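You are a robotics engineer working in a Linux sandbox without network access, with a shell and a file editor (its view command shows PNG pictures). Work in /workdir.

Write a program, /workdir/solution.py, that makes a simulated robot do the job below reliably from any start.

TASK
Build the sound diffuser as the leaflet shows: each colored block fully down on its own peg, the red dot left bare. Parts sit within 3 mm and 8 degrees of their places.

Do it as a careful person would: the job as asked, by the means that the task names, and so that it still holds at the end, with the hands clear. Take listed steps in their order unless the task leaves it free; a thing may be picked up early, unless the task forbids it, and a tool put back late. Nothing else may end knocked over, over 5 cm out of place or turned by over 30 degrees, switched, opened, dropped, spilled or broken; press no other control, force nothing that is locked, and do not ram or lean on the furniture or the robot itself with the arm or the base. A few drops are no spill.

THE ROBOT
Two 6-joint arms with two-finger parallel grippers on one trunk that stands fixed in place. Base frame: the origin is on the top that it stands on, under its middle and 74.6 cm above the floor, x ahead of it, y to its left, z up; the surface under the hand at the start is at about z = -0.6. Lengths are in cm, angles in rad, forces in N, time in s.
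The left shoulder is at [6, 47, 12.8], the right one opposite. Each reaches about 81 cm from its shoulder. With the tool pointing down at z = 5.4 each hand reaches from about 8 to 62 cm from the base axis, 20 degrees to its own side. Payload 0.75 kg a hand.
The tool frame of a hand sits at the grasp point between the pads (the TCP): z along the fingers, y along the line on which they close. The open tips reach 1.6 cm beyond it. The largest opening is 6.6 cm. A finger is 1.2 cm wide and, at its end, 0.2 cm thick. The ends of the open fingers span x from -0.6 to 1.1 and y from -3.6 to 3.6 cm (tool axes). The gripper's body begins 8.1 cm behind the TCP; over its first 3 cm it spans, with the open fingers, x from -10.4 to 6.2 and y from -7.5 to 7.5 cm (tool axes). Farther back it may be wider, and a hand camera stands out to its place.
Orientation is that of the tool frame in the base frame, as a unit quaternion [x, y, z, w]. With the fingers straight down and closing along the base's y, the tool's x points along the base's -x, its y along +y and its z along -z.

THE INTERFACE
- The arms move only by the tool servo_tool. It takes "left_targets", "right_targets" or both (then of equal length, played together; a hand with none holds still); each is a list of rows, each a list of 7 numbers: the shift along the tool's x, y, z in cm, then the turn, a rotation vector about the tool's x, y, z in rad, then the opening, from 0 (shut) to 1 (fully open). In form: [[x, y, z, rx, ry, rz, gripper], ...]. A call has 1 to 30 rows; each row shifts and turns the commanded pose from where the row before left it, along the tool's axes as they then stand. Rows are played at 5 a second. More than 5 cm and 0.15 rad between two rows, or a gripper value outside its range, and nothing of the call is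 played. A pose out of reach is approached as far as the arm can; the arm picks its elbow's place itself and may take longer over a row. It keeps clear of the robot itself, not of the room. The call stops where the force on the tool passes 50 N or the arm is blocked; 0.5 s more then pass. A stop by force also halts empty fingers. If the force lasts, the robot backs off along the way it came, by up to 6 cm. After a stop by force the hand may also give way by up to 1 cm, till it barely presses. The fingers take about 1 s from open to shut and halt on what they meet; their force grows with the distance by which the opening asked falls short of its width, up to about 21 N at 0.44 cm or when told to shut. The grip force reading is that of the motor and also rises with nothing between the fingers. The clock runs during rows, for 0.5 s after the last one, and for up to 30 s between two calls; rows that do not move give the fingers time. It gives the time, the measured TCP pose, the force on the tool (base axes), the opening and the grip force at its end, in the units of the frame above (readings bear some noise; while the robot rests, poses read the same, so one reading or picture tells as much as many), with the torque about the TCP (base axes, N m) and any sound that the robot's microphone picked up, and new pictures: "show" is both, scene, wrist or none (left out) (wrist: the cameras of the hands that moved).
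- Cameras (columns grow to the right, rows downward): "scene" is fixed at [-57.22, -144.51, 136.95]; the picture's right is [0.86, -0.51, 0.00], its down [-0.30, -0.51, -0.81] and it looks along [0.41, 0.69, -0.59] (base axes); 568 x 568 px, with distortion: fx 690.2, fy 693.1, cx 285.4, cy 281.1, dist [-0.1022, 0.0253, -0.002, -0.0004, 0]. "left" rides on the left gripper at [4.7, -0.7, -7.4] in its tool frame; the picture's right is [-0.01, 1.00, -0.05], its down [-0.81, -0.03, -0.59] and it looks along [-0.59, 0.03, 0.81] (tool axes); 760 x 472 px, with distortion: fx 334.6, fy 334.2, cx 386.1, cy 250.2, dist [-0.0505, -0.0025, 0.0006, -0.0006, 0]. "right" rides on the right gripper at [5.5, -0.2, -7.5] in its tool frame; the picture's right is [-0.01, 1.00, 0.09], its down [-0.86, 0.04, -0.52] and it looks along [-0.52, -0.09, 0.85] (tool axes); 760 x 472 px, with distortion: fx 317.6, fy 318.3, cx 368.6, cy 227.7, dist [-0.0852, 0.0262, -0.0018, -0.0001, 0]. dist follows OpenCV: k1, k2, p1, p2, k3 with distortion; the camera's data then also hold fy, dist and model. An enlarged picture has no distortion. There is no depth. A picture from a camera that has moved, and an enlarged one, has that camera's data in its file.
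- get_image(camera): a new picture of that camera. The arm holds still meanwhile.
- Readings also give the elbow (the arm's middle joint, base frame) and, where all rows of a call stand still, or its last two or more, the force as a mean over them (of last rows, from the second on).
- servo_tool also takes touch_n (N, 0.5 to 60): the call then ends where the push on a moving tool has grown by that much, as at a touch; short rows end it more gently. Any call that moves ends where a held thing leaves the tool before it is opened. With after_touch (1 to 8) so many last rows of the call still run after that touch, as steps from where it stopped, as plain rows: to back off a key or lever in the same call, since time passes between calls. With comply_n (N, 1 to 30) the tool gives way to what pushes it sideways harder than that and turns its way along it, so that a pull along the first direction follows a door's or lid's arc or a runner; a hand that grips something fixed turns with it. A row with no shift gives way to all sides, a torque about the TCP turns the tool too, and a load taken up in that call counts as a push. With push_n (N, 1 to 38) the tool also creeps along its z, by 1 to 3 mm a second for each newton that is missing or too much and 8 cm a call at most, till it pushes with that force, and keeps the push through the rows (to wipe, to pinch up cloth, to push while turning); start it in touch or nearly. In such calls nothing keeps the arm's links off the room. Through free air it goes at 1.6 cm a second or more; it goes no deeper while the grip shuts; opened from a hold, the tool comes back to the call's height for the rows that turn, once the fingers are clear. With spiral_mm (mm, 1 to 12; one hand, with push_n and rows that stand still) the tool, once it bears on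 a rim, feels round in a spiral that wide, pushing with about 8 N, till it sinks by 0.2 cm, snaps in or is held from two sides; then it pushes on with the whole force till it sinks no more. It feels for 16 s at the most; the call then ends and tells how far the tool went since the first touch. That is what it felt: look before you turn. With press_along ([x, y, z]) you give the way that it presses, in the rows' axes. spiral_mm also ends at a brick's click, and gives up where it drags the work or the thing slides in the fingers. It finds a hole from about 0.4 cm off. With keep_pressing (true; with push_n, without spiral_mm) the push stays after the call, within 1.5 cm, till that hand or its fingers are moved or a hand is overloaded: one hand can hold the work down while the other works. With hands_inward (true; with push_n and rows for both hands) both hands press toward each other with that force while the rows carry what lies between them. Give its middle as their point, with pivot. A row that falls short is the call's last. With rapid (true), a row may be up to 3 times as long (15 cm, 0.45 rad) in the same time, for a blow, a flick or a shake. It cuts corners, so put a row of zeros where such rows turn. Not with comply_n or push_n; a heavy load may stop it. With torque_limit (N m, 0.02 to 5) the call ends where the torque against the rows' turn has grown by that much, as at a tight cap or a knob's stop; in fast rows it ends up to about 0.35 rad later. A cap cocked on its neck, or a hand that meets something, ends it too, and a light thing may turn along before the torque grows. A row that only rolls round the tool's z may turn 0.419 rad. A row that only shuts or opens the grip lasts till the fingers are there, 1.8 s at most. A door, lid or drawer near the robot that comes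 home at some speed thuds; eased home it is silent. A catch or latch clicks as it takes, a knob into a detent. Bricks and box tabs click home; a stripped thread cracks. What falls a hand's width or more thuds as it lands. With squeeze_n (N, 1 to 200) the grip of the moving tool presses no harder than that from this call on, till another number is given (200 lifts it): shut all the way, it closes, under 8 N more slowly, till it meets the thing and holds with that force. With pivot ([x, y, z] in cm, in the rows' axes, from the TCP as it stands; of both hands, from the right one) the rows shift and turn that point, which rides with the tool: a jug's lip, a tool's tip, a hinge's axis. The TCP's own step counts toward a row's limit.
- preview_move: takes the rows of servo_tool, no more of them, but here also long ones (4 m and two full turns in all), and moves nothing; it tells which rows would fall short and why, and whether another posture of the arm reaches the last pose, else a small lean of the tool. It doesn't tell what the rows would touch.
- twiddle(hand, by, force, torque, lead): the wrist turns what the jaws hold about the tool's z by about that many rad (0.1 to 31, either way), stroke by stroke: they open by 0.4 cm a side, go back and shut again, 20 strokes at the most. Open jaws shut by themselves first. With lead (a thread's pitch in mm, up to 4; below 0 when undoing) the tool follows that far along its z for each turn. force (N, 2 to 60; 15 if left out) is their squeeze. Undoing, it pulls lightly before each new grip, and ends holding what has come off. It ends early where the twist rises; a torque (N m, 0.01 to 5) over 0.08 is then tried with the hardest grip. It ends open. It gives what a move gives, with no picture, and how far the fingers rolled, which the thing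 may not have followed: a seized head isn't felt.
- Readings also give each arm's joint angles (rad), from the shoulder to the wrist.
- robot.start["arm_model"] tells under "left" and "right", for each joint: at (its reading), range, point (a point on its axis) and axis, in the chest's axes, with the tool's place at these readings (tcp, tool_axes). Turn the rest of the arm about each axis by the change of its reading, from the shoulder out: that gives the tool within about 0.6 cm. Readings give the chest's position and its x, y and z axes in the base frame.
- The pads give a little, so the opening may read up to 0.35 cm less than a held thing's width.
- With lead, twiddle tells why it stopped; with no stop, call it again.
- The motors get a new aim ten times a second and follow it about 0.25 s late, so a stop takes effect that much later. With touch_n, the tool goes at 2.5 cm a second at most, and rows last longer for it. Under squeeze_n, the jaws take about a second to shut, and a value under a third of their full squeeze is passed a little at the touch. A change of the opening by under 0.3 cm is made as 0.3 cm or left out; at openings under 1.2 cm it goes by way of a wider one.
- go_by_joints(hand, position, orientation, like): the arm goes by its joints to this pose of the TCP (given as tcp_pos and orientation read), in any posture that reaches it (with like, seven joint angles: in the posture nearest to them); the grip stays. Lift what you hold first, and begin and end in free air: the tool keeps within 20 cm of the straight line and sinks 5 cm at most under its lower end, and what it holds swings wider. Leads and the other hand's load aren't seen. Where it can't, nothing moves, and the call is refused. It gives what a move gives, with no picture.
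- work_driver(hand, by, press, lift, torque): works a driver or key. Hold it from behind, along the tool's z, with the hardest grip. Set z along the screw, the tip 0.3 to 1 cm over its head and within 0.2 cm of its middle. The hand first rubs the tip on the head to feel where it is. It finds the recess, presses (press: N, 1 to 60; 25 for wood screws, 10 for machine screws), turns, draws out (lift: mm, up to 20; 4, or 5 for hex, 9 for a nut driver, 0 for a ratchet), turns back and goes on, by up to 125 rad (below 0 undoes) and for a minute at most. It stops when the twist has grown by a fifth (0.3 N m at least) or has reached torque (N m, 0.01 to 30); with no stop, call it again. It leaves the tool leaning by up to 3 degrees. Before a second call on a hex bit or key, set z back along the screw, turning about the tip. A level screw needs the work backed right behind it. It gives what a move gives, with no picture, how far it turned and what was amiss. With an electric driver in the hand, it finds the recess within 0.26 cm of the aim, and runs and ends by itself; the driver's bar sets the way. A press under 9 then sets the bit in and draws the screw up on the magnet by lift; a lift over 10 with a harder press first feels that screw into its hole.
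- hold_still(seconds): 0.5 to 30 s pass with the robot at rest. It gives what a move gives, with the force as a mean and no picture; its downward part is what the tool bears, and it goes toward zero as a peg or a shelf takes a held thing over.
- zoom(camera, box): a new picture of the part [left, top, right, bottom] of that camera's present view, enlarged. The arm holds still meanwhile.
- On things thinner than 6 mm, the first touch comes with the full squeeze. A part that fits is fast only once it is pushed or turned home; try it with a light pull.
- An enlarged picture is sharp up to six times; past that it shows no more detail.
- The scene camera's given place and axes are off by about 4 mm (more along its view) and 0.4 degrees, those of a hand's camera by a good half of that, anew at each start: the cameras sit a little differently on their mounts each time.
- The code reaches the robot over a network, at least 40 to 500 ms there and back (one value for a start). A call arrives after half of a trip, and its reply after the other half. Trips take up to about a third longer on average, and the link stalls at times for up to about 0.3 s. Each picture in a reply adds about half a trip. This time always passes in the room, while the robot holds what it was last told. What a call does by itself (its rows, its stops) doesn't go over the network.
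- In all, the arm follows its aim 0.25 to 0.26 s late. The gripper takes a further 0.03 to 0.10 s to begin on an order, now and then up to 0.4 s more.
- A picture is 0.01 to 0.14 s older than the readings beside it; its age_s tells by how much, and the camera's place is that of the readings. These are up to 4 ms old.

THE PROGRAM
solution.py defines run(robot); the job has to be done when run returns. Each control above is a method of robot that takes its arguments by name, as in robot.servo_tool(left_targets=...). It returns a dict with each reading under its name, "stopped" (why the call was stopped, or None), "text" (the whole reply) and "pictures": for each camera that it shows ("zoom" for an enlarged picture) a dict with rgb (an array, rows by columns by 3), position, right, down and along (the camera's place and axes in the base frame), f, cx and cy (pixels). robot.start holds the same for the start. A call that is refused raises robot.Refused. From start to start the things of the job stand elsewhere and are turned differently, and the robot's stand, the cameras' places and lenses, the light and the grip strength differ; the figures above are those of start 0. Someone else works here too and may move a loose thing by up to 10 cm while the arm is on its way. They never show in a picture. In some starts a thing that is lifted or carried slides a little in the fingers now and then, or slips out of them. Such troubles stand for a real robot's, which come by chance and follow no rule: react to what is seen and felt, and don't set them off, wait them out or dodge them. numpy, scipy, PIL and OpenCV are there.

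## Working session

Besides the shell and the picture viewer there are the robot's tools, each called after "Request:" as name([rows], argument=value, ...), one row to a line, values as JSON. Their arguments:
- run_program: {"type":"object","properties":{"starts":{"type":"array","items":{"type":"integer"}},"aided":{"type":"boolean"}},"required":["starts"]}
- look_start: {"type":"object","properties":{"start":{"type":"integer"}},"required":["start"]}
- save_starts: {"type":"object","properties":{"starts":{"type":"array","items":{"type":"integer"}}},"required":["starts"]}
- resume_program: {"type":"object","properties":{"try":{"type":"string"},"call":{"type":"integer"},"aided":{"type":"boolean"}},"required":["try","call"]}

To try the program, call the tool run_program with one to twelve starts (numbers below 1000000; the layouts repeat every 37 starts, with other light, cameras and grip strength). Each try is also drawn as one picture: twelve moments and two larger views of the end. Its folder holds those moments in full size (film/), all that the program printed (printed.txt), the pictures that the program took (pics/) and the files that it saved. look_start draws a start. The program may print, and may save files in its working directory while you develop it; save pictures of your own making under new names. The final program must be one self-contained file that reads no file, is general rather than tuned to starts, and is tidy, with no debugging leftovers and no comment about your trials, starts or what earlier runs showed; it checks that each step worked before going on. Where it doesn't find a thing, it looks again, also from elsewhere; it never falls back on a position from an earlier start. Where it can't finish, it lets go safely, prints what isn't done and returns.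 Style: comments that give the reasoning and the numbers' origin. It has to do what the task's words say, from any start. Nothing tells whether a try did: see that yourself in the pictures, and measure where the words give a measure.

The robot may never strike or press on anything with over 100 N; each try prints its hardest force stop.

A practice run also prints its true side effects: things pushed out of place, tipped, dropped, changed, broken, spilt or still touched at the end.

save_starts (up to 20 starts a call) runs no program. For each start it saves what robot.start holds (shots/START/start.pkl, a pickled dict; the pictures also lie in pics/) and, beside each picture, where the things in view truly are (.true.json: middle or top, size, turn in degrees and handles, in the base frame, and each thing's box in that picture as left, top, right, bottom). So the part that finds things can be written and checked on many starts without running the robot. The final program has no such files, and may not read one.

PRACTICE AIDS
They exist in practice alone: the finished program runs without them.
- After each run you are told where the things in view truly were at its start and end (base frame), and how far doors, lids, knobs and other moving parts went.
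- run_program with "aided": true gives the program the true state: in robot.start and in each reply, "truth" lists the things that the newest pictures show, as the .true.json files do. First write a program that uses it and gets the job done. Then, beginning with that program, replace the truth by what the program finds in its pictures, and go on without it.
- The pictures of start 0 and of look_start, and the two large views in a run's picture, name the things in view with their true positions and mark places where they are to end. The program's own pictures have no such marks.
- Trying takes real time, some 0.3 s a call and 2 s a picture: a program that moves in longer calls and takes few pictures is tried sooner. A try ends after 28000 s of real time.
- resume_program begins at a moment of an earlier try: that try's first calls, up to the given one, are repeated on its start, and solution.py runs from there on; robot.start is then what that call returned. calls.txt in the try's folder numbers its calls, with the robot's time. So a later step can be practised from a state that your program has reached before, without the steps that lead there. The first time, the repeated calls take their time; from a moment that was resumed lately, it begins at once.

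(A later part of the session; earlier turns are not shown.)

```bash
cd /workdir && cat src/00_head.py src/10_geometry.py src/20_shapes.py src/30_view.py
```

```text
import itertools
from collections import namedtuple

import cv2
import numpy as np
from numpy.linalg import norm
from scipy import ndimage
from scipy.spatial.transform import Rotation

# ---------------------------------------------------------------- poses (4 x 4 matrices)

UP = np.array([0.0, 0.0, 1.0])
DOWNWARD = np.diag([-1.0, 1.0, -1.0])     # the tool's axes with the fingers straight down


def pose(turn=(0, 0, 0), at=(0, 0, 0)):
    """Pose from a rotation (matrix or vector) and a position."""
    T = np.eye(4)
    turn = np.asarray(turn, float)
    T[:3, :3] = turn if turn.ndim == 2 else cv2.Rodrigues(turn)[0]
    T[:3, 3] = at
    return T


def shift(x=0.0, y=0.0, z=0.0):
    return pose(at=(x, y, z))


def inverse(T):
    return pose(T[:3, :3].T, -T[:3, :3].T @ T[:3, 3])


def apply(T, points):
    return np.asarray(points) @ T[:3, :3].T + T[:3, 3]


def difference(A, B):
    """Shift and rotation vector, in the outer axes, that lead from pose B to pose A."""
    return np.r_[A[:3, 3] - B[:3, 3], Rotation.from_matrix(A[:3, :3] @ B[:3, :3].T).as_rotvec()]


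def moved(T, step):
    """The pose T after a step as difference() gives it."""
    return pose(pose(step[3:])[:3, :3] @ T[:3, :3], T[:3, 3] + step[:3])


def yaw_of(T):
    return np.arctan2(T[1, 0], T[0, 0])


def wrap(angle, period=2 * np.pi):
    return (angle + period / 2) % period - period / 2


def unit(v):
    return v / (norm(v, axis=-1, keepdims=True) + 1e-12)


def box_distance(points, T, half):
    """Distance to a box with that pose and those half sizes; negative inside."""
    beyond = abs(apply(inverse(T), points)) - half
    return norm(np.maximum(beyond, 0), axis=-1) + np.minimum(beyond.max(-1), 0)
# ---------------------------------------------------------------- the things

# The kit's proportions in cm, measured in enlarged pictures. Its overall size is found anew by the cameras.
HEIGHT = {"cream": 3.5, "orange": 6.0, "teal": 8.5, "brown": 11.0}   # in the order of the leaflet's steps
COUNT = {"cream": 4, "orange": 4, "teal": 4, "brown": 3}             # the leaflet's parts list
BLOCK, BLOCK_ROUNDING, HOLE = 4.0, 0.08, 1.75
PANEL, SLAB, PITCH, DOT = 19.8, 2.1, 4.3, 3.0
PEG, PEG_SHOULDER, PEG_TOP, PEG_HEIGHT = 1.6, 1.0, 1.2, 1.2
CELLS = list(itertools.product(range(4), repeat=2))
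DOT_CELL = (3, 0)             # this defines the axes of both the panel and its chart
PEG_CELLS = [cell for cell in CELLS if cell != DOT_CELL]
CHART_SCALE, LEAFLET_LEAN = 0.555, np.pi / 3                          # of the drawing; from the table
SHEET = np.array([(-64.0, -12.2, -30), (15.9, 45.3, 0.3)])           # sheet and prop, about the full-size drawing
CLUTTER_ORIGIN = np.array([0.0, -50.0, 1.0])                         # corner of the grid that maps other things
FULL_OPENING = 6.6
PADS = np.array([0.4, 0, 1.6])     # in tool axes: the fingers touch with their very tips
COLOURS = ["cream", "orange", "teal", "brown", "wood", "red", "pale", "tinted"]
CORNERS = np.array(list(itertools.product((-1, 1), repeat=3)))
SQUARE = np.array([(-1, -1, 0), (1, -1, 0), (1, 1, 0), (-1, 1, 0)]) / 2


def cell_place(cell, z=0.0):
    return np.array([(cell[0] - 1.5) * PITCH, (cell[1] - 1.5) * PITCH, z])


class Shape:
    """What a rigid thing looks like.

    edges: rows of (start, end, normal of one face, normal of the other face)
    spots: (point, normal, colour) on its faces
    boxes: (centre, half sizes) of its solid parts
    """

    def __init__(self, edges, spots=(), boxes=(), rounding=0.0):
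        self.edges, self.spots, self.rounding = np.array(edges, float), list(spots), rounding
        self.boxes = np.array(boxes, float).reshape(-1, 2, 3)
        self.spot_places = np.array([spot[:2] for spot in spots], float).reshape(-1, 2, 3)
        self.spot_colours = np.array([COLOURS.index(spot[2]) for spot in spots], int)
        self.lengths = norm(self.edges[:, 1] - self.edges[:, 0], axis=1)

    def sample(self, counts):
        """So many points on each edge, each with the edge's direction and its two face normals."""
        edges = np.repeat(self.edges, counts, axis=0)
        share = np.concatenate([(np.arange(n) + 0.75) / (n + 0.5) for n in counts])[:, None]
        run = edges[:, 1] - edges[:, 0]
        return edges[:, 0] + share * run, unit(run), edges[:, 2], edges[:, 3]


def facing(sight, first, second):
    """Which edges show along the lines of sight, and which of them lie on the outline.

    The blunt edge between a peg's top and its chamfer has too little contrast unless it is on the outline.
    """
    a, b = (sight * first).sum(-1) < 0, (sight * second).sum(-1) < 0
    faint = ((first * second).sum(-1) > 0.5) & (second[..., 2] > 0.99) & (first[..., 2] < 0.99)
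    return np.where(faint, a ^ b, a | b), a ^ b


def square_prism(rings, centre=(0, 0, 0)):
    """Edges of a solid with a square section, given as (width, height) rings from the bottom up."""
    edges = []
    for quarter in range(4):
        out, side = pose(quarter * np.pi / 2 * UP)[:3, :2].T
        ends = [[centre + (out + way * side) * width / 2 + z * UP for way in (-1, 1)] for width, z in rings]
        slopes = [(a[0] - b[0]) / 2 / (b[1] - a[1]) for a, b in zip(rings, rings[1:])]
        faces = [-UP] + [unit(out + slope * UP) for slope in slopes] + [UP]
        edges += [(*ring, faces[i], faces[i + 1]) for i, ring in enumerate(ends)]
        edges.append((ends[0][1], ends[1][1], out, side))
    return edges


def block_shape(colour):
    """A block, with its origin in the middle of the face that has the hole."""
    half = np.array([BLOCK, BLOCK, HEIGHT[colour]]) / 2
    spots = []
    for axis, way in itertools.product(range(3), (-1, 1)):
        normal, a, b = np.roll(np.eye(3), -axis, axis=0)
        spots += [((way * normal + u * a + v * b + UP) * half, way * normal, colour)
                  for u, v in itertools.product((-0.7, 0, 0.7), repeat=2) if u or v]
    return Shape(square_prism([(BLOCK, 0), (BLOCK, HEIGHT[colour])]), spots, [(half * UP, half)], BLOCK_ROUNDING)


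def panel_shape():
    """The panel, with its origin on the table under its middle."""
    edges = square_prism([(PANEL, 0), (PANEL, SLAB)])
    boxes = [(SLAB / 2 * UP, (PANEL / 2, PANEL / 2, SLAB / 2))]
    for cell in PEG_CELLS:
        edges += square_prism([(PEG, 0), (PEG, PEG_SHOULDER), (PEG_TOP, PEG_HEIGHT)], cell_place(cell, SLAB))
        boxes.append((cell_place(cell, SLAB + PEG_SHOULDER / 2), (PEG / 2, PEG / 2, PEG_SHOULDER / 2)))
    between = np.array([-9.1, -PITCH, 0, PITCH, 9.1])
    spots = [((x, y, SLAB), UP, "wood") for x, y in itertools.product(between, repeat=2)]
    spots += [(cell_place(DOT_CELL, SLAB) + 0.3 * DOT * np.array([np.cos(a), np.sin(a), 0]), UP, "red")
              for a in np.arange(8) * np.pi / 4]
    return Shape(edges, spots, boxes)


def chart_shape():
    """The leaflet's FROM ABOVE drawing, at the size of the panel that it shows."""
    squares = [(np.zeros(3), PANEL)] + [(cell_place(cell), BLOCK) for cell in CELLS]
    rim = np.linspace(SQUARE, np.roll(SQUARE, 1, axis=0), 6).reshape(-1, 3) * PANEL
    spots = [(0.93 * point, UP, "tinted") for point in rim] + [(1.1 * point, UP, "pale") for point in rim]
    return Shape([(centre + width * SQUARE[i - 1], centre + width * SQUARE[i], UP, UP)
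                  for centre, width in squares for i in range(4)], spots)


def finger_outline(opening, way):
    """Corners of a finger's outline as its hand's camera sees it, in tool axes, from the near root to the far one."""
    outline = np.array([(1.555, 1.368, -1.5), (0.897, 0.141, 1.6), (0.897, -0.046, 1.6),
                        (-0.081, -0.046, 1.6), (-1.939, 0.43, -4.0)])
    return (outline + (0, opening / 2, 0)) * (1, way, 1)


SHAPES = {colour: block_shape(colour) for colour in HEIGHT} | {
    "panel": panel_shape(), "chart": chart_shape(),
    "hole": Shape([(HOLE * SQUARE[i - 1], HOLE * SQUARE[i], -UP, -UP) for i in range(4)])}


class Body:
    """A thing at a pose.

    A block's state is 'loose' (upright on the table), 'askew' (lying anyhow), 'held',
    'proud' (on its peg, but not known to be fully down) or 'seated'.
    """

    def __init__(self, kind, T, state="loose"):
        self.kind, self.shape, self.T, self.state = kind, SHAPES[kind], T, state
        self.cell, self.presses = None, 0      # the peg that it is on, and how often it was pressed there
        self.hole_known, self.hemmed_in = True, False

    @property
    def name(self):
        return f"the {self.kind} block" if self.kind in HEIGHT else f"the {self.kind}"

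    def middle(self, scale):
        return apply(self.T, self.shape.boxes[0, 0] * scale)

    def box(self, scale):
        """Pose and half sizes of the box round it, pegs included."""
        half = self.shape.boxes.sum(1).max(0) * (1, 1, 0.5) * scale
        return self.T @ shift(z=half[2]), half


class World:
    """The kit as last seen. The panel's origin also gives the table's height."""

    def __init__(self):
        self.scale, self.panel, self.blocks = 1.0, None, []
        self.fixtures, self.clutter = [], None     # boxes as (pose, half sizes); a grid of distances
        self.setbacks = 0                          # mishaps since a block was last seated

    @property
    def table(self):
        return self.panel.T[2, 3]

    def bodies(self):
        return ([self.panel] if self.panel else []) + self.blocks

    def landmarks(self):
        return [body for body in self.bodies() if body.state not in ("held", "proud")]

    def in_state(self, *states):
        return [block for block in self.blocks if block.state in states]

    def missing(self, colour):
        return COUNT[colour] - sum(block.kind == colour for block in self.blocks)

    def off_clutter(self, places):
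        """Rough distance to the things that are not of the kit."""
        cells = np.maximum(places - CLUTTER_ORIGIN, (-np.inf, -np.inf, 0))
        return ndimage.map_coordinates(self.clutter, np.moveaxis(cells, -1, 0), order=1, cval=8) - 0.5

    def room(self, places, bodies):
        """Distance to the nearest of these bodies, the fixtures and the clutter."""
        boxes = self.fixtures + [body.box(self.scale) for body in bodies]
        return np.min([self.off_clutter(places)] + [box_distance(places, *box) for box in boxes], axis=0)

    def seat(self, cell, like=None):
        """Pose of a block fully down on a peg, in the quarter turn nearest to the pose `like`."""
        T = self.panel.T @ pose(at=cell_place(cell, SLAB) * self.scale)
        return T if like is None else nearest_quarter(T, like)


def nearest_quarter(T, like):
    turn = yaw_of(inverse(T) @ like)
    return T @ pose((turn - wrap(turn, np.pi / 2)) * UP)
# ---------------------------------------------------------------- pictures

class View:
    """One picture of a hand's camera, with what is believed about the pose it was taken from."""

    def __init__(self, picture, reading, opening, eye):
        self.reading, self.opening, self.eye, self.tool = reading, opening, eye, eye.true_pose(reading)
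        self.focal = np.array([picture["f"], picture.get("fy", picture["f"])])
        self.centre = np.array([picture["cx"], picture["cy"]])
        self.lens = np.array(picture.get("dist", np.zeros(5)))
        # The lens polynomial folds over far off the axis; it is used only as far as it keeps rising.
        r = np.linspace(0, 3, 301)
        bent = r * (1 + self.lens[0] * r ** 2 + self.lens[1] * r ** 4)
        rising = np.cumprod(np.gradient(bent, r) > 0.15) > 0
        self.radii, self.bent_radii = r[rising], bent[rising]
        self.image = cv2.GaussianBlur(np.asarray(picture["rgb"], np.float32), (0, 0), 0.7)
        self.size = np.array(self.image.shape[1::-1])
        self._map_edges()

    @property
    def camera(self):
        return self.tool @ self.eye.mount

    def project(self, points, camera=None):
        q = apply(inverse(self.camera if camera is None else camera), points)
        x, y = np.moveaxis(q[..., :2] / np.maximum(q[..., 2:], 0.05), -1, 0)
        k1, k2, p1, p2 = self.lens[:4]
        r2 = np.minimum(x * x + y * y, self.radii[-1] ** 2)
        gain = 1 + k1 * r2 + k2 * r2 * r2 + np.clip(2 * (p1 * y + p2 * x), -0.05, 0.05)
        return np.stack([x * gain + p2 * r2, y * gain + p1 * r2], -1) * self.focal + self.centre

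    def rays(self, pixels):
        bent = (np.asarray(pixels) - self.centre) / self.focal
        flat = unit(bent) * np.interp(norm(bent, axis=-1, keepdims=True), self.bent_radii, self.radii)
        return unit(np.concatenate([flat, np.ones_like(flat[..., :1])], -1)) @ self.camera[:3, :3].T

    def at_height(self, pixels, z):
        rays, origin = self.rays(pixels), self.camera[:3, 3]
        return origin + rays * ((z - origin[2]) / np.minimum(rays[..., 2], -0.02))[..., None]

    def index(self, pixels):
        """Row and column indices; pixels outside the picture land on its rim, which counts as blind."""
        pixels = np.clip(np.round(pixels), 0, self.size - 1).astype(int)
        return pixels[..., 1], pixels[..., 0]

    def _map_edges(self):
        """Thin colour edges, and for twelve directions the distance to the nearest edge running that way."""
        image = cv2.GaussianBlur(self.image, (0, 0), 0.8)
        gx, gy = cv2.Sobel(image, -1, 1, 0), cv2.Sobel(image, -1, 0, 1)
        xx, yy, xy = (gx * gx).sum(2), (gy * gy).sum(2), (gx * gy).sum(2)
        across = np.arctan2(2 * xy, xx - yy) / 2
        strength = 500 * np.sqrt(xx + yy) / (image.mean(2) + 60)
        floor = max(45, 2.5 * np.median(strength))   # most pixels are plain, so the median is the grain
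        self.edges = cv2.Canny((strength * np.cos(across)).astype(np.int16),
                               (strength * np.sin(across)).astype(np.int16), floor, 2 * floor, L2gradient=True) > 0
        self.edge_angles = (across + np.pi / 2).astype(np.float16)
        self.distances = np.empty((12, *self.edges.shape), np.uint8)      # in fifths of a pixel
        for k in range(12):
            others = np.ones(self.edges.shape, np.uint8)
            others[self.edges] = abs(wrap(self.edge_angles[self.edges] - k * np.pi / 12, np.pi)) > 0.3
            self.distances[k] = np.minimum(5.2 * cv2.distanceTransform(others, cv2.DIST_L2, 3), 255)

    def edge_match(self, pixels, tangents, spread):
        """Near 1 where an edge runs along the tangent within `spread` pixels, else near 0."""
        k = np.round(np.arctan2(tangents[..., 1], tangents[..., 0]) * 12 / np.pi).astype(int) % 12
        inside = ((pixels > 0) & (pixels < self.size - 1)).all(-1)
        return inside * np.exp(-0.5 * (self.distances[(k, *self.index(pixels))] / 5 / spread) ** 2)

    def nearest_edges(self, pixels, tangents, reach):
        """Sub-pixel offset of the likeliest edge across each tangent (NaN for none), and the normals."""
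        normals = tangents[:, ::-1] * (-1, 1)
        if not len(pixels):
            return np.zeros(0), normals
        steps = np.arange(-reach - 1, reach + 1.1, 0.5)
        lines = pixels[:, None] + steps[:, None] * normals[:, None]
        profile = np.mean([cv2.remap(self.image, (lines + along * tangents[:, None]).astype(np.float32), None,
                                     cv2.INTER_CUBIC, borderMode=cv2.BORDER_REPLICATE)
                           for along in (-2.4, -0.8, 0.8, 2.4)], axis=0)
        slope = norm(profile[:, 2:] - profile[:, :-2], axis=2)
        before, peak, after, steps = slope[:, :-2], slope[:, 1:-1], slope[:, 2:], steps[2:-2]
        # Ripples beside a strong edge come from the camera's sharpening and are no edges.
        floor = np.maximum(2.5, 0.2 * slope.max(1, keepdims=True))
        merit = ((peak > before) & (peak >= after) & (peak > floor)) * np.sqrt(peak) * np.exp(-2 * (steps / reach) ** 2)
        best = np.arange(len(pixels)), merit.argmax(1)
        offset = steps[best[1]] + 0.25 * (before - after)[best] / np.minimum((before - 2 * peak + after)[best], -1e-6)
        return np.where(merit[best] > 0, offset, np.nan), normals

    def prepare(self):
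        """Mark what the fingers hide, and sort the pixels into generous, overlapping colour classes."""
        rows, columns = np.indices(self.edges.shape)
        rim = np.hypot(columns - self.centre[0], rows - self.centre[1]) > 0.97 * self.bent_radii[-1] * self.focal[0]
        rim[[0, -1]] = rim[:, [0, -1]] = True
        fingers = np.zeros(self.edges.shape, np.uint8)
        for way in (-1, 1):
            corners = np.vstack([(2.9, way * (self.opening / 2 + 2.5), -4.6), finger_outline(self.opening, way)])
            ring = self.project(np.linspace(corners[:-1], corners[1:], 8, axis=1).reshape(-1, 3), self.eye.mount)
            beyond = [6 * ring[-1] - 5 * ring[-8], self.centre + (3000 * way, 3000), 3 * ring[0] - 2 * ring[15]]
            cv2.fillPoly(fingers, [np.vstack([ring, beyond]).astype(np.int32)], 1)
        self.rim, self.blind = grown(rim, 4), grown(rim | fingers, 4)
        self.classes = colour_classes(cv2.GaussianBlur(self.image, (0, 0), 1.0) / self.eye.white)

    def misses(self, points, at):
        """Which points, at those indices, lie outside the picture or behind a finger. Those between the jaws show."""
        beside = abs((points - self.tool[:3, 3]) @ self.tool[:3, 1]) > self.opening / 2 + 0.35
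        return self.rim[at] | self.blind[at] & beside

    def silhouette(self, bodies, scale):
        mask = np.zeros(self.edges.shape, np.uint8)
        for body in bodies:
            points = apply(body.T, body.shape.sample(np.ceil(body.shape.lengths).astype(int))[0] * scale)
            points = np.vstack([points, apply(body.T, (body.shape.boxes[0, 0] + CORNERS * body.shape.boxes[0, 1]) * scale)])
            points = points[(points - self.camera[:3, 3]) @ self.camera[:3, 2] > 1]
            if len(points):
                cv2.fillConvexPoly(mask, cv2.convexHull(np.round(self.project(points)).astype(np.int32)), 1)
        return mask > 0

    def expected(self, bodies, scale):
        """For each pixel, how far off the nearest of the bodies is, and its colour's number (else the table's)."""
        depths, colours = np.full(self.edges.shape, np.inf), np.full(self.edges.shape, COLOURS.index("pale"))
        for body in bodies:
            at, (T, half) = np.nonzero(self.silhouette([body], scale)), body.box(scale)
            rays = self.rays(np.c_[at[1], at[0]]) @ T[:3, :3] + 1e-9
            enter = ((-np.sign(rays) * half - apply(inverse(T), self.camera[:3, 3])) / rays).max(1)
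            colours[at] = np.where(enter < depths[at], body.shape.spot_colours[0], colours[at])
            depths[at] = np.minimum(enter, depths[at])
        return depths, colours


def grown(mask, pixels):
    disc = cv2.getStructuringElement(cv2.MORPH_ELLIPSE, (2 * pixels + 1,) * 2)
    return cv2.dilate(mask.astype(np.uint8), disc) > 0


def blobs(mask, least):
    """The pixels (column, row) of each patch of the mask with at least that area, the largest first."""
    _, labels, stats, _ = cv2.connectedComponentsWithStats(grown(~grown(~mask, 2), 2).astype(np.uint8))
    order = [i for i in np.argsort(-stats[:, 4]) if i and stats[i, 4] >= least]
    return [np.argwhere(labels == i)[:, ::-1] for i in order]


def colour_classes(relative):
    """Masks in the order of COLOURS, from colours divided by the table's, which cancels the light's tint.

    The bounds are in log ratios and lie between the clusters that the things' pixels form.
    Cream is too like the table to be told from it by colour alone.
    """
    r, g, b = np.moveaxis(np.log(relative + 0.04), -1, 0)
    reddish, yellowish, light = r - g, g - b, np.maximum(r, g)
    warm = reddish + yellowish
    return np.array([
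        (yellowish > -0.15) & (yellowish < 0.4) & (abs(reddish) < 0.22) & (light > -0.8),
        (reddish > 0.28) & (warm > np.maximum(0.8, 0.45 - light)) & (yellowish > 0.25),
        reddish < -0.25,
        (reddish > 0.13) & (reddish < 0.65) & (light < -0.25) & (warm < 0.7 - light) & (yellowish > -0.03),
        (reddish > 0.03) & (reddish < 0.45) & (yellowish > 0.1) & (light > -0.7),
        (reddish > 0.55) & (yellowish < 0.75 * reddish - 0.2) & (light > -1.0),
        (abs(reddish) < 0.15) & (abs(yellowish) < 0.22) & (light > -1.0),
        warm > 0.3])


def camera_pose(picture):
    axes = Rotation.from_matrix(np.c_[picture["right"], picture["down"], picture["along"]])
    return pose(axes.as_matrix(), picture["position"])


class Eye:
    """A hand's camera: how it sits on the tool, and how the tool's true pose differs from its reading.

    A Kalman filter learns that difference from the pictures. Most of it is an offset in each joint.
    The last six states hold what is left at the present posture; they fade as the arm moves on.
    """

    # Spreads in cm and rad: joint offsets, offsets fixed in the base and in the tool, and the local rest.
    LOCAL = np.array([0.07] * 3 + [0.0025] * 3)
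    SPREAD = np.r_[0.012, 0.005, 0.007, 0.04, 0.025, 0.05, [0.18] * 3, [0.003] * 3, [0.07] * 3, [0.004] * 3, LOCAL]
    PLAY = np.array([0.025] * 3 + [0.001] * 3)    # from one picture to the next

    def __init__(self, drive, picture):
        self.drive = drive
        self.mount = self.given_mount = inverse(drive.reading) @ camera_pose(picture)
        self.white, self.posture = None, drive.linkage.joints(drive.reading)
        self.offsets = np.zeros(6)                # the joint offsets about which the model is linear
        self.forget()

    def forget(self):
        self.state, self.covariance = np.zeros(24), np.diag(self.SPREAD ** 2)

    def view(self):
        drive = self.drive
        picture = drive.robot.get_image(camera=drive.side)["pictures"][drive.side]
        return View(picture, camera_pose(picture) @ inverse(self.given_mount), drive.width, self)

    def set_up(self, views):
        """Correct the mount by the outline of the hand's own fingers, and take the table's colour as white."""
        lines = np.array([np.linspace(outline[i], outline[i + 1], 14)[1:-1] for i in (0, 2, 3)
                          for outline in (finger_outline(views[0].opening, way) for way in (-1, 1))])
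        points, runs = lines.reshape(-1, 3), np.gradient(lines, axis=1).reshape(-1, 3)
        given, lens = self.mount, views[0]
        spread = np.array([0.2, 0.2, 0.25, 0.004, 0.004, 0.008])   # the mounts' stated error
        tangents = unit(lens.project(points + 0.01 * runs, given) - lens.project(points, given))

        def merit(steps, blur):
            pixels = lens.project(displaced(points, steps, given[:3, 3]), given)
            return np.mean([view.edge_match(pixels, tangents, blur).sum(1) for view in views], axis=0)

        step = climb(merit, np.diag(spread ** 2), (10, 7, 5, 3, 2))
        for reach in (4, 3, 2):
            pixels = lens.project(points, moved(given, step))
            found = [view.nearest_edges(pixels, tangents, reach) for view in views]
            offsets, normals = np.ma.median(np.ma.masked_invalid([f[0] for f in found]), axis=0), found[0][1]
            usable = ((pixels > 4) & (pixels < lens.size - 5)).all(1)
            weights = usable / np.hypot(0.4, offsets.filled(1e3))
            slopes = np.stack([((lens.project(points, moved(given, step + 1e-4 * d)) - pixels) * normals).sum(1) / 1e-4
                               for d in np.eye(6)], 1)
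            step += np.linalg.lstsq(np.vstack([slopes * weights[:, None], np.diag(1 / spread)]),
                                    np.r_[offsets.filled(0) * weights, -step / spread], rcond=None)[0]
        self.mount = moved(given, step)
        # Most of what lies ahead of the fingers is table: its colour is the mode of those pixels.
        shades = np.log(np.vstack([view.image[:view.size[1] // 3:6, ::6].reshape(-1, 3) for view in views]) + 1)
        mode = np.median(shades, axis=0)
        for window in (0.15, 0.1, 0.07, 0.05):
            off = shades - mode
            mode = np.median(shades[(np.ptp(off, axis=1) < window) & (off[:, 1] > -0.4)], axis=0)
        self.white = np.exp(mode).astype(np.float32)

    def _model(self, reading):
        """Matrix and constant that turn the filter's state into the pose error at a reading."""
        linkage = self.drive.linkage
        q = linkage.joints(reading)
        (axes, origins), tool = linkage.axes(q + self.offsets), linkage.tool(q + self.offsets)
        joints = np.vstack([np.cross(axes, tool[:3, 3] - origins).T, axes.T])
        return (np.hstack([joints, np.eye(6), np.kron(np.eye(2), tool[:3, :3]), np.eye(6)]),
                difference(tool, linkage.tool(q)) - joints @ self.offsets)

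    def _kept(self, reading):
        return np.r_[np.ones(18), [np.exp(-norm(self.drive.linkage.joints(reading) - self.posture) / 1.5)] * 6]

    def move_on(self, reading):
        kept = self._kept(reading)
        self.state = self.state * kept
        self.covariance = self.covariance * np.outer(kept, kept) + np.diag((1 - kept ** 2) * self.SPREAD ** 2)
        self.posture = self.drive.linkage.joints(reading)

    def true_pose(self, reading):
        matrix, constant = self._model(reading)
        return moved(reading, matrix @ (self.state * self._kept(reading)) + constant)

    def reading_for(self, T):
        """What the motors read when the tool truly is at T."""
        reading = T
        for _ in range(4):
            reading = moved(reading, difference(T, self.true_pose(reading)))
        return reading

    def expect(self, views):
        """Model matrix, mean and covariance of the pose errors of several views together."""
        matrix, constant = (np.concatenate(part) for part in zip(*(self._model(view.reading) for view in views)))
        own = np.tile(self.PLAY if len(views) == 1 else self.LOCAL, len(views))
        return matrix, matrix @ self.state + constant, matrix @ self.covariance @ matrix.T + np.diag(own ** 2)

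    def learn(self, views, covariance):
        """Take in the views' fitted poses, whose errors are known to within that covariance."""
        matrix, mean, before = self.expect(views)
        gain = self.covariance @ matrix.T @ np.linalg.inv(before)
        self.state = self.state + gain @ (np.concatenate([difference(v.tool, v.reading) for v in views]) - mean)
        self.covariance = self.covariance - gain @ (before - covariance) @ gain.T
        self.covariance, self.offsets = (self.covariance + self.covariance.T) / 2, self.state[:6]


def displaced(points, steps, pivot):
    """Where the points seem to go when the camera makes each of the small steps about the pivot."""
    return points - steps[:, None, :3] - np.cross(steps[:, None, 3:], points - pivot)


def climb(merit, covariance, blurs, tries=500):
    """Cross-entropy search for the step with the best merit(steps, blur), as the blur narrows."""
    random, best = np.random.default_rng(0), np.zeros(len(covariance))
    for blur in blurs:
        steps = np.vstack([best, random.multivariate_normal(best, covariance, tries, check_valid="ignore")])
        elite = steps[np.argsort(-merit(steps, blur))[:tries // 15]]
        best, covariance = elite[:4].mean(0), 1.3 * np.cov(elite.T)
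    return best
```

```bash
cd /workdir && cat tmp/par.sh tmp/p1.py; (nohup tmp/par.sh tmp/p1.py "0 1 2 3 4 5 6 7 8 9 10 11 12 13 14 15 16 17 18" "19 20 21 22 23 24 25 26 27 28 29 30 31 32 33 34 35 36" > tmp/p1.log 2>&1 &)
```

```text
#!/bin/bash
# usage: par.sh script "args1" "args2"
export OMP_NUM_THREADS=1 OPENBLAS_NUM_THREADS=1; cd /workdir
python3 $1 $2 > tmp/o1 2>&1 &  python3 $1 $3 > tmp/o2 2>&1; wait; cat tmp/o1 tmp/o2
exec(open('exp/dev.py').read())
PLAN=dict(zip(PEG_CELLS,[{'C':'cream','O':'orange','T':'teal','B':'brown'}[c] for c in 'CBOTTOBCOTCBCTO']))
for st in map(int,sys.argv[1:]):
    t=time.time();w=truth(st);r=Fake(pickle.load(open(f'shots/{st}/start.pkl','rb')));arms=[Arm(r,h) for h in('left','right')]
    xs=[apply(b.box(w.scale)[0],CORNERS*b.box(w.scale)[1]) for b in w.bodies()];xs=np.vstack(xs);x0=max(50,xs[(xs[:,1]>-6)&(xs[:,1]<25),0].max()+2)
    w.fixtures=[(pose((0,np.pi/6,0),(x0,10,0))@shift(8,0,16),np.array([8,17,16]))]+STANDS+[(shift(x,y),np.full(3,100.)) for x,y in ((max(x0+14,max(b.T[0,3] for b in w.blocks)+5)+100,0),(0,159),(0,-159))];w.clutter=np.full((5,5,5),9.)
    o=[]
    for colour in HEIGHT:
        for n in range(12):
            bl=[b for b in w.in_state('loose') if b.kind==colour];cells=[c for c in PLAN if PLAN[c]==colour and c not in [b.cell for b in w.blocks]]
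            if not bl: break
            m=next_move(w,arms,bl,cells)
            if not m.arm: o.append('STUCK');break
            a=m.arm;a.play=lambda rows,a=a:setattr(a.drive,'reading',rows[-1]);a.drive.width=5.3
            try:
                a.travel(w,shift(z=3.5)@m.start@inverse(m.hold));a.drive.reading=m.start@inverse(m.hold);a.load,a.hold=m.block,m.hold;a.drive.width=4
                a.travel(w,shift(z=entry_height(w,m.cell) if m.cell else 1)@m.goal@inverse(m.hold))
            except Mishap: o.append('NOWAY')
            a.load=None;a.drive.reading=shift(z=3.5)@m.goal@inverse(m.hold)
            m.block.T=m.goal
            if m.cell: m.block.state,m.block.cell='seated',m.cell
            lean=np.degrees(np.arctan2(m.hold[0,2],-m.hold[2,2]))
            if m.cost>3 or not m.cell or lean<-1: o.append('%s%s%.0f%s(%.0f)'%(a.drive.side[0].upper(),m.block.kind[0],lean,'' if m.cell else '*' if m.block.kind==colour else '!',m.cost))
    print(st,len(w.blocks),'%.0fs'%(time.time()-t),*o)
```

```bash
cd /workdir && cat src/35_fit.py src/40_find.py
```

```text
# ---------------------------------------------------------------- fitting models to edges

def unhidden(view, points, bodies, scale):
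    """Which points show in the view: inside the picture, beside the fingers and behind none of the bodies."""
    shown = ~view.misses(points, view.index(view.project(points)))
    for body in bodies:
        back = inverse(body.T)
        origin = apply(back, view.camera[:3, 3])
        rays = apply(back, points[shown])[:, None] - origin + 1e-9
        centres, halves = body.shape.boxes[:, 0] * scale - origin, body.shape.boxes[:, 1] * scale - 0.09
        a, b = (centres - halves) / rays, (centres + halves) / rays
        enter, leave = np.minimum(a, b).max(2), np.maximum(a, b).min(2)
        shown[shown] = ~((enter < leave) & (enter < 1) & (leave > 0)).any(1)
    return shown


def visible_edges(view, bodies, screens, scale, spacing=7):
    """Points on the bodies' edges, some pixels apart, that the screens don't hide.

    Returns for each its body's number, its place, its pixel and the edge's direction in the picture.
    """
    parts = []
    for number, body in enumerate(bodies):
        shape = body.shape
        ends = view.project(apply(body.T, shape.edges[:, :2] * scale))
        counts = np.clip(norm(ends[:, 0] - ends[:, 1], axis=1) / spacing, 0, 50).astype(int)
        points, runs, first, second = shape.sample(counts)
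        sight = points * scale - apply(inverse(body.T), view.camera[:3, 3])
        shown, outline = facing(sight, first, second)
        # A rounded edge shows where the line of sight grazes it, or else midway between its faces.
        graze = unit(np.cross(runs, sight))
        graze *= np.sign((graze * (first + second)).sum(1, keepdims=True))
        points = points + shape.rounding * (np.where(outline[:, None], graze, unit(first + second)) - first - second)
        parts.append((np.full(shown.sum(), number), apply(body.T, points[shown] * scale), runs[shown] @ body.T[:3, :3].T))
    owners, points, runs = (np.concatenate(part) for part in zip(*parts))
    shown = unhidden(view, points, screens, scale)
    pixels = view.project(points[shown])
    return owners[shown], points[shown], pixels, unit(view.project((points + 0.01 * runs)[shown]) - pixels)


def edge_equations(view, bodies, screens, scale, reach):
    """Weighted linear equations slope . (shift of a point) = offset, that would bring model edges onto seen ones."""
    owners, points, pixels, tangents = visible_edges(view, bodies, screens, scale)
    offsets, normals = view.nearest_edges(pixels, tangents, reach)
    slopes = np.stack([((view.project(points + 1e-3 * d) - pixels) * normals).sum(1) / 1e-3 for d in np.eye(3)], 1)
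    found = ~np.isnan(offsets)
    # Cauchy weights keep stray edges out. Neighbouring errors are alike, so each counts as a whole pixel.
    weights = 1 / np.hypot(1, offsets[found] * 4 / reach)
    return owners[found], points[found], slopes[found] * weights[:, None], offsets[found] * weights


def about(points, slopes, pivots):
    """The equations' slopes for a shift and a turn about the pivots."""
    return np.hstack([slopes, np.cross(points - pivots, slopes)])


def fit_body(views, body, screens, scale, slack, reaches=(4, 3, 2, 2)):
    """Move one body, by about its slack (cm, rad) at most, until its edges lie on the pictures'."""
    start, centre = body.T, pose(at=body.shape.edges[:, :2].mean((0, 1)) * scale)
    for reach in reaches:
        parts = [edge_equations(view, [body], screens, scale, reach) for view in views]
        _, points, slopes, offsets = (np.concatenate(part) for part in zip(*parts))
        middle = body.T @ centre
        step = np.linalg.lstsq(np.vstack([about(points, slopes, middle[:3, 3]), np.diag(1 / np.array(slack))]),
                               np.r_[offsets, difference(start @ centre, middle) / slack], rcond=None)[0]
        body.T = moved(middle, step) @ inverse(centre)


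# How far (cm, rad) a body may lie from where it is expected. A seated block has the play of its hole.
SLACK = {"loose": np.array([0.15, 0.15, 0.003, 3e-4, 3e-4, 0.03]),
         "seated": np.array([0.05, 0.05, 0.01, 0.002, 0.002, 0.03]),
         "askew": np.array([0.5, 0.5, 0.5, 0.1, 0.1, 0.1]),
         "panel": np.array([0.1, 0.1, 0.003, 1e-4, 1e-4, 0.006])}


def adjust(world, views, reaches, surveying=False):
    """Fit the views' poses and the things' places together; when surveying, also the kit's size and the table.

    Returns for each eye its views and the covariance of their poses.
    """
    bodies = world.landmarks()
    starts, first = [body.T for body in bodies], 6 * len(views)
    size = first + 6 * len(bodies) + 1
    groups = {}
    for i, view in enumerate(views):
        groups.setdefault(view.eye, []).append(i)
    groups = {eye: ([views[i] for i in own], (6 * np.c_[own] + np.arange(6)).ravel()) for eye, own in groups.items()}
    for reach in reaches:
        normal, pull = np.zeros((size, size)), np.zeros(size)
        origins = np.array([body.T[:3, 3] for body in bodies])
        for i, view in enumerate(views):
            owners, points, slopes, offsets = edge_equations(view, bodies, world.bodies(), world.scale, reach)
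            J = np.zeros((len(owners), size))
            J[:, 6 * i:6 * i + 6] = -about(points, slopes, view.tool[:3, 3])
            np.put_along_axis(J, first + 6 * owners[:, None] + np.arange(6), about(points, slopes, origins[owners]), 1)
            J[:, -1] = (slopes * (points - origins[owners])).sum(1) / world.scale
            normal, pull = normal + J.T @ J, pull + J.T @ offsets
        for eye, (own, columns) in groups.items():
            _, mean, covariance = eye.expect(own)
            weight = np.linalg.inv(covariance)
            normal[np.ix_(columns, columns)] += weight
            pull[columns] += weight @ (mean - np.concatenate([difference(v.tool, v.reading) for v in own]))
        for i, (body, start) in enumerate(zip(bodies, starts)):
            J = np.zeros((6, size))
            J[:, first + 6 * i:first + 6 * i + 6] = np.eye(6)
            slack, expected = SLACK[body.state].copy(), start
            if body is world.panel:
                slack = np.array([3, 3, 1, 1e-4, 1e-4, 0.2]) if surveying else SLACK["panel"]
            elif body.state == "seated":     # it rides on the panel
                expected = world.seat(body.cell, body.T)
                J[:, first:first + 6] = -np.eye(6)
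                J[:3, first + 5] = -np.cross(UP, origins[i] - origins[0])
            elif surveying:                  # it stands on the same table as the panel
                slack[[0, 1, 5]], expected = (3, 3, 0.3), shift(z=world.table - starts[0][2, 3]) @ start
                J[2, first + 2] = -1
            J /= slack[:, None]
            normal, pull = normal + J.T @ J, pull + J.T @ (difference(expected, body.T) / slack)
        normal[-1, -1] += 1e2 if surveying else 1e14
        step = np.linalg.solve(normal, pull)
        for view, own in zip(views, step[:first].reshape(-1, 6)):
            view.tool = moved(view.tool, own)
        for body, own in zip(bodies, step[first:-1].reshape(-1, 6)):
            body.T = moved(body.T, own)
        world.scale += step[-1]
    covariance = np.linalg.inv(normal)
    return {eye: (own, covariance[np.ix_(columns, columns)]) for eye, (own, columns) in groups.items()}


def align(world, view, doubt):
    """Coarse search, `doubt` times as wide as the eye expects, for the pose that the known things were seen from."""
    _, mean, covariance = view.eye.expect([view])
    view.tool = moved(view.reading, mean)
    _, points, _, tangents = visible_edges(view, world.landmarks(), world.bodies(), world.scale, spacing=12)
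    covariance = doubt ** 2 * (covariance + np.diag((Eye.LOCAL / 2) ** 2))
    weight = np.linalg.inv(covariance)

    def merit(steps, blur):
        match = view.edge_match(view.project(displaced(points, steps, view.tool[:3, 3])), tangents, blur)
        return match.sum(1) - ((steps @ weight) * steps).sum(1)

    if len(points) > 15:
        view.tool = moved(view.tool, climb(merit, covariance, (8, 5, 3.5, 2.5, 1.5)))


def edges_found(views, bodies, screens, scale, spacing=7):
    """How many of the bodies' edge points should show in the views, and the share that does."""
    found = []
    for view in views:
        _, _, pixels, tangents = visible_edges(view, bodies, screens, scale, spacing)
        found.extend((abs(view.nearest_edges(pixels, tangents, 2)[0]) < 1.2) & (view.edge_match(pixels, tangents, 2) > 0.3))
    return len(found), sum(found) / max(len(found), 1)


def evidence(view, body, screens, scale):
    """What edges_found() gives for one body in one view, and the share of its spots that have their colour."""
    spots, normals = apply(body.T, body.shape.spot_places[:, 0] * scale), body.shape.spot_places[:, 1] @ body.T[:3, :3].T
    shown = ((unit(spots - view.camera[:3, 3]) * normals).sum(1) < -0.15) & unhidden(view, spots, screens, scale)
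    right = view.classes[(body.shape.spot_colours[shown], *view.index(view.project(spots[shown])))]
    return *edges_found([view], [body], screens, scale), right.mean() if len(right) > 3 else np.nan
# ---------------------------------------------------------------- finding things

def rate(view, shape, poses, scale, blur, depths=np.inf):
    """How well a shape at each of many poses fits the picture's edges and colours (1 at best).

    Parts farther off than the pixels' depths are hidden by other things, and earn a little whatever shows there.
    """
    def hidden(places, at):
        behind = norm(places - view.camera[:3, 3], axis=-1) > np.broadcast_to(depths, view.blind.shape)[at]
        return view.misses(places, at) | behind

    points, runs, first, second = shape.sample(np.round(shape.lengths / 1.5).astype(int))
    ratings = []
    for some in np.array_split(poses, len(poses) * len(points) // 200000 + 1):
        turns, places = np.swapaxes(some[:, :3, :3], 1, 2), some[:, None, :3, 3]
        eyes = (view.camera[:3, 3] - places) @ some[:, :3, :3]
        shown, outline = facing(points * scale - eyes, first, second)
        weights = shown * 1.0 + outline
        placed = points * scale @ turns + places
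        pixels = view.project(placed)
        match = view.edge_match(pixels, view.project(placed + 0.05 * runs @ turns) - pixels, blur)
        edges = (weights * np.where(hidden(placed, view.index(pixels)), 0.35, match)).sum(1) / (weights.sum(1) + 1e-9)
        spots = shape.spot_places[:, 0] * scale
        weights = np.maximum((unit(eyes - spots) * shape.spot_places[:, 1]).sum(2), 0)
        placed = spots @ turns + places
        at = view.index(view.project(placed))
        match = np.where(hidden(placed, at), 0.5, view.classes[(shape.spot_colours, *at)])
        ratings.append(0.6 * edges + 0.4 * (weights * match).sum(1) / (weights.sum(1) + 1e-9))
    return np.concatenate(ratings)


def poses_through(turns, anchor, places):
    """Poses with the given rotations that put the thing's point `anchor` at the given places."""
    poses = np.tile(np.eye(4), (len(turns), 1, 1))
    poses[:, :3, :3] = turns.as_matrix()
    poses[:, :3, 3] = places - turns.apply(anchor)
    return poses


def stepped(T, anchor, steps):
    """The pose T after each of many steps, which turn it about its point `anchor`."""
    turns = Rotation.from_rotvec(steps[:, 3:]) * Rotation.from_matrix(T[:3, :3])
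    return poses_through(turns, anchor, apply(T, anchor) + steps[:, :3])


def best_pose(views, shape, guesses, scale, spread, anchor, depths=None, keep=3):
    """Refine the best few guesses by steps of that spread about the anchor. Returns rating and pose."""
    def merit(poses, blur):
        return np.mean([rate(view, shape, poses, scale, blur, own)
                        for view, own in zip(views, depths or itertools.repeat(np.inf))], axis=0)

    refined = []
    for guess in guesses[np.argsort(-merit(guesses, 4))[:keep]]:
        step = climb(lambda steps, blur: merit(stepped(guess, anchor, steps), blur),
                     np.diag(np.square(spread)), (4, 3, 2, 1.5), tries=60 * np.count_nonzero(spread))
        refined.append(stepped(guess, anchor, step[None])[0])
    ratings = merit(np.array(refined), 1.5)
    return ratings.max(), refined[ratings.argmax()]


def red_dots(view):
    """For each round red patch, the way from the camera to where a dot of the kit's size would look like it."""
    dots = []
    for pixels in blobs(view.classes[COLOURS.index("red")] & ~view.blind, 40):
        rays = view.rays(pixels)
        narrow, wide = 4 * np.sqrt(np.linalg.eigvalsh(np.cov(rays.T))[1:])   # a disc's diameter is 4 sigma
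        filled = len(pixels) / (4 * np.pi * np.sqrt(np.linalg.det(np.cov(pixels.T))))
        if filled > 0.95 and narrow > 0.5 * wide and wide < 0.3:
            dots.append(unit(rays.mean(0)) * DOT / wide)
    return dots


def find_flat(view, kind, guesses, scale, anchor):
    """The panel or its chart near the best of the guessed poses, free in all six axes. Returns merit and body."""
    rating, T = best_pose([view], SHAPES[kind], guesses, scale, (0.3, 0.3, 0.5, 0.06, 0.06, 0.04), anchor, keep=2)
    body = Body(kind, T)
    if rating < 0.5:
        return 0, body
    fit_body([view], body, [body], scale, (5, 5, 5, 0.3, 0.3, 0.3), (4, 3, 2, 2))
    count, share, coloured = evidence(view, body, [body], scale)
    return count * (share - 0.5) * (share > 0.65 and coloured > 0.8), body


def find_panel(view):
    """The panel, taken to be of the nominal size, in any turn about a red dot."""
    anchor, turns = cell_place(DOT_CELL, SLAB), Rotation.from_euler("z", np.linspace(0, 2 * np.pi, 720)[:, None])
    stretch, origin = np.random.default_rng(0).normal(1, 0.05, (len(turns), 1)), view.camera[:3, 3]
    found = [find_flat(view, "panel", poses_through(turns, anchor, origin + way * stretch), 1, anchor)
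             for way in red_dots(view) if abs((origin + way)[2] - SLAB) < 9]
    return max(found, key=lambda item: item[0], default=(0, None))


def find_chart(view, table):
    """The chart, tried with each of its squares on each teal patch. The leaflet stands facing the robot."""
    random, count, guesses = np.random.default_rng(0), 40 * len(CELLS), []
    for pixels in blobs(view.classes[COLOURS.index("teal")] & ~view.blind, 40):
        turns = Rotation.from_euler("ZXZ", random.normal((-np.pi / 2, LEAFLET_LEAN, 0), (0.08, 0.03, 0.01), (count, 3)))
        squares = np.array([cell_place(cell) for cell in CELLS] * 40) * CHART_SCALE
        heights = table + (squares[:, 1] - SHEET[0, 1] * CHART_SCALE) * np.sin(LEAFLET_LEAN)
        places = view.at_height(pixels.mean(0), heights + random.normal(0, 1.5, count))
        side = np.sqrt(len(pixels)) / view.focal[0] * (places.mean(0) - view.camera[:3, 3]) @ view.camera[:3, 2]
        if 0.5 < side / (BLOCK * CHART_SCALE) < 1.6 and 40 < places[:, 0].mean() < 90:
            guesses.append(poses_through(turns, squares, places))
    return find_flat(view, "chart", np.vstack(guesses), CHART_SCALE, np.zeros(3)) if guesses else (0, None)


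def chart_shades(view, chart):
    """Log colours of the chart's squares against the paper round it, which is lit otherwise than the table."""
    def shades(points):
        return view.image[view.index(view.project(apply(chart.T, np.array(points) * CHART_SCALE)))]

    paper = np.median(shades([spot[0] for spot in chart.shape.spots if spot[2] == "pale"]), axis=0)
    patch = np.array([(x, y, 0) for x, y in itertools.product((-0.5, 0, 0.5), repeat=2)])
    return np.log(np.median(shades([cell_place(cell) + patch for cell in CELLS]), axis=1).reshape(4, 4, 3) / paper + 0.04)


def read_leaflet(views, table):
    """The colour for each peg and the box that the leaflet fills, or None if the chart wasn't seen clearly."""
    found = sorted(((*find_chart(view, table), view) for view in views), key=lambda item: -item[0])
    found = [(view, chart) for merit, chart, view in found[:5] if merit > max(35, 0.7 * found[0][0])]
    if not found:
        return None
    shades = np.median([chart_shades(view, chart) for view, chart in found], axis=0)
    # The drawing is turned till its reddest corner lies where the panel has the dot.
    shades = max((np.rot90(shades, quarter) for quarter in range(4)), key=lambda logs: logs[DOT_CELL] @ (1, -2, 1))
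    plan, rest = {}, PEG_CELLS
    # Teal is the least red, of the others cream is the brightest in blue, and orange is brighter than brown.
    for colour, trait in (("teal", (-1, 1, 0)), ("cream", (0, 0, 1)), ("orange", (1, 0, 0))):
        rest, count = sorted(rest, key=lambda cell: -shades[cell] @ trait), COUNT[colour]
        if (shades[rest[count - 1]] - shades[rest[count]]) @ trait < 0.15:
            return None
        plan, rest = plan | dict.fromkeys(rest[:count], colour), rest[count:]
    # One picture leaves the sheet's distance open; it follows from its lower edge standing on the table.
    view, chart = found[0]
    origin, foot = view.camera[:3, 3], apply(chart.T, (0, SHEET[0, 1] * CHART_SCALE, 0))
    stretch = (table - origin[2]) / (foot - origin)[2]
    middle = origin + (apply(chart.T, SHEET.mean(0) * CHART_SCALE) - origin) * stretch
    box = pose(chart.T[:3, :3], middle), np.ptp(SHEET, axis=0) / 2 * CHART_SCALE * stretch
    return plan | dict.fromkeys(rest, "brown"), box


def block_guesses(world, view, colour, seeds, lying):
    """Poses of a block on the table that put the middle of one of its upper edges on a seed pixel's edge."""
    width, height = BLOCK * world.scale, (BLOCK if lying else HEIGHT[colour]) * world.scale
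    pixels, angles = np.argwhere(seeds)[::2, ::-1], view.edge_angles[seeds][::2]
    places = view.at_height(pixels, world.table + height)
    runs = unit(view.at_height(pixels + np.c_[np.cos(angles), np.sin(angles)], world.table + height) - places)
    places, runs = np.vstack([places, places]), np.vstack([runs, -runs])
    middles = places + np.cross(UP, runs) * width / 2 - UP * height / 2
    near = within_reach(middles) & (norm(middles[:, :2] - view.camera[:2, 3], axis=1) < 40)
    if not near.any():
        return np.zeros((0, 4, 4))
    angles = np.c_[np.arctan2(runs[near, 1], runs[near, 0]), np.full(near.sum(), lying * np.pi / 2)]
    return poses_through(Rotation.from_euler("ZY", angles), SHAPES[colour].boxes[0, 0] * world.scale, middles[near])


def find_blocks(world, view, colour, lying=False):
    """Blocks of that colour in the picture that the world doesn't hold yet, as (merit, body), the best first."""
    shape, scale, found = SHAPES[colour], world.scale, []
    covered = grown(view.silhouette(world.blocks, scale), 2)
    seeds = view.edges & grown(~grown(~view.classes[COLOURS.index(colour)], 2), 5) & ~covered & ~view.blind
    if colour == "cream":        # the panel's wood may pass for cream
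        seeds &= ~view.silhouette([world.panel], scale)
    guesses, depths = block_guesses(world, view, colour, seeds, lying), np.where(covered, 0, np.inf)
    ratings = rate(view, shape, guesses, scale, 2.5, depths) if len(guesses) else np.zeros(1)
    for _ in range(7):
        if ratings.max() < 0.62:
            break
        guess = guesses[ratings.argmax()]
        ratings[norm(guesses[:, :3, 3] - guess[:3, 3], axis=1) < 2.5] = 0
        rating, T = best_pose([view], shape, guess[None], scale, (0.15, 0.15, 0, 0, 0, 0.06), np.zeros(3), [depths])
        body, screens = Body(colour, T, "askew" if lying else "loose"), world.bodies() + [other for _, other in found]
        fit_body([view], body, screens, scale, SLACK["loose"] * (5, 5, 1, 1, 1, 5), (3, 2, 2))
        count, share, coloured = evidence(view, body, screens, scale)
        if rating > 0.62 and count >= 14 and share > 0.65 and coloured > 0.7:
            found.append((rating, body))
    return sorted(found, key=lambda item: -item[0])


def within_reach(places):
    """The part of the table that the arms can work on: between and ahead of their stands."""
    return (places[..., 0] > -6) & (places[..., 0] < 74) & (abs(places[..., 1]) < 60)
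```

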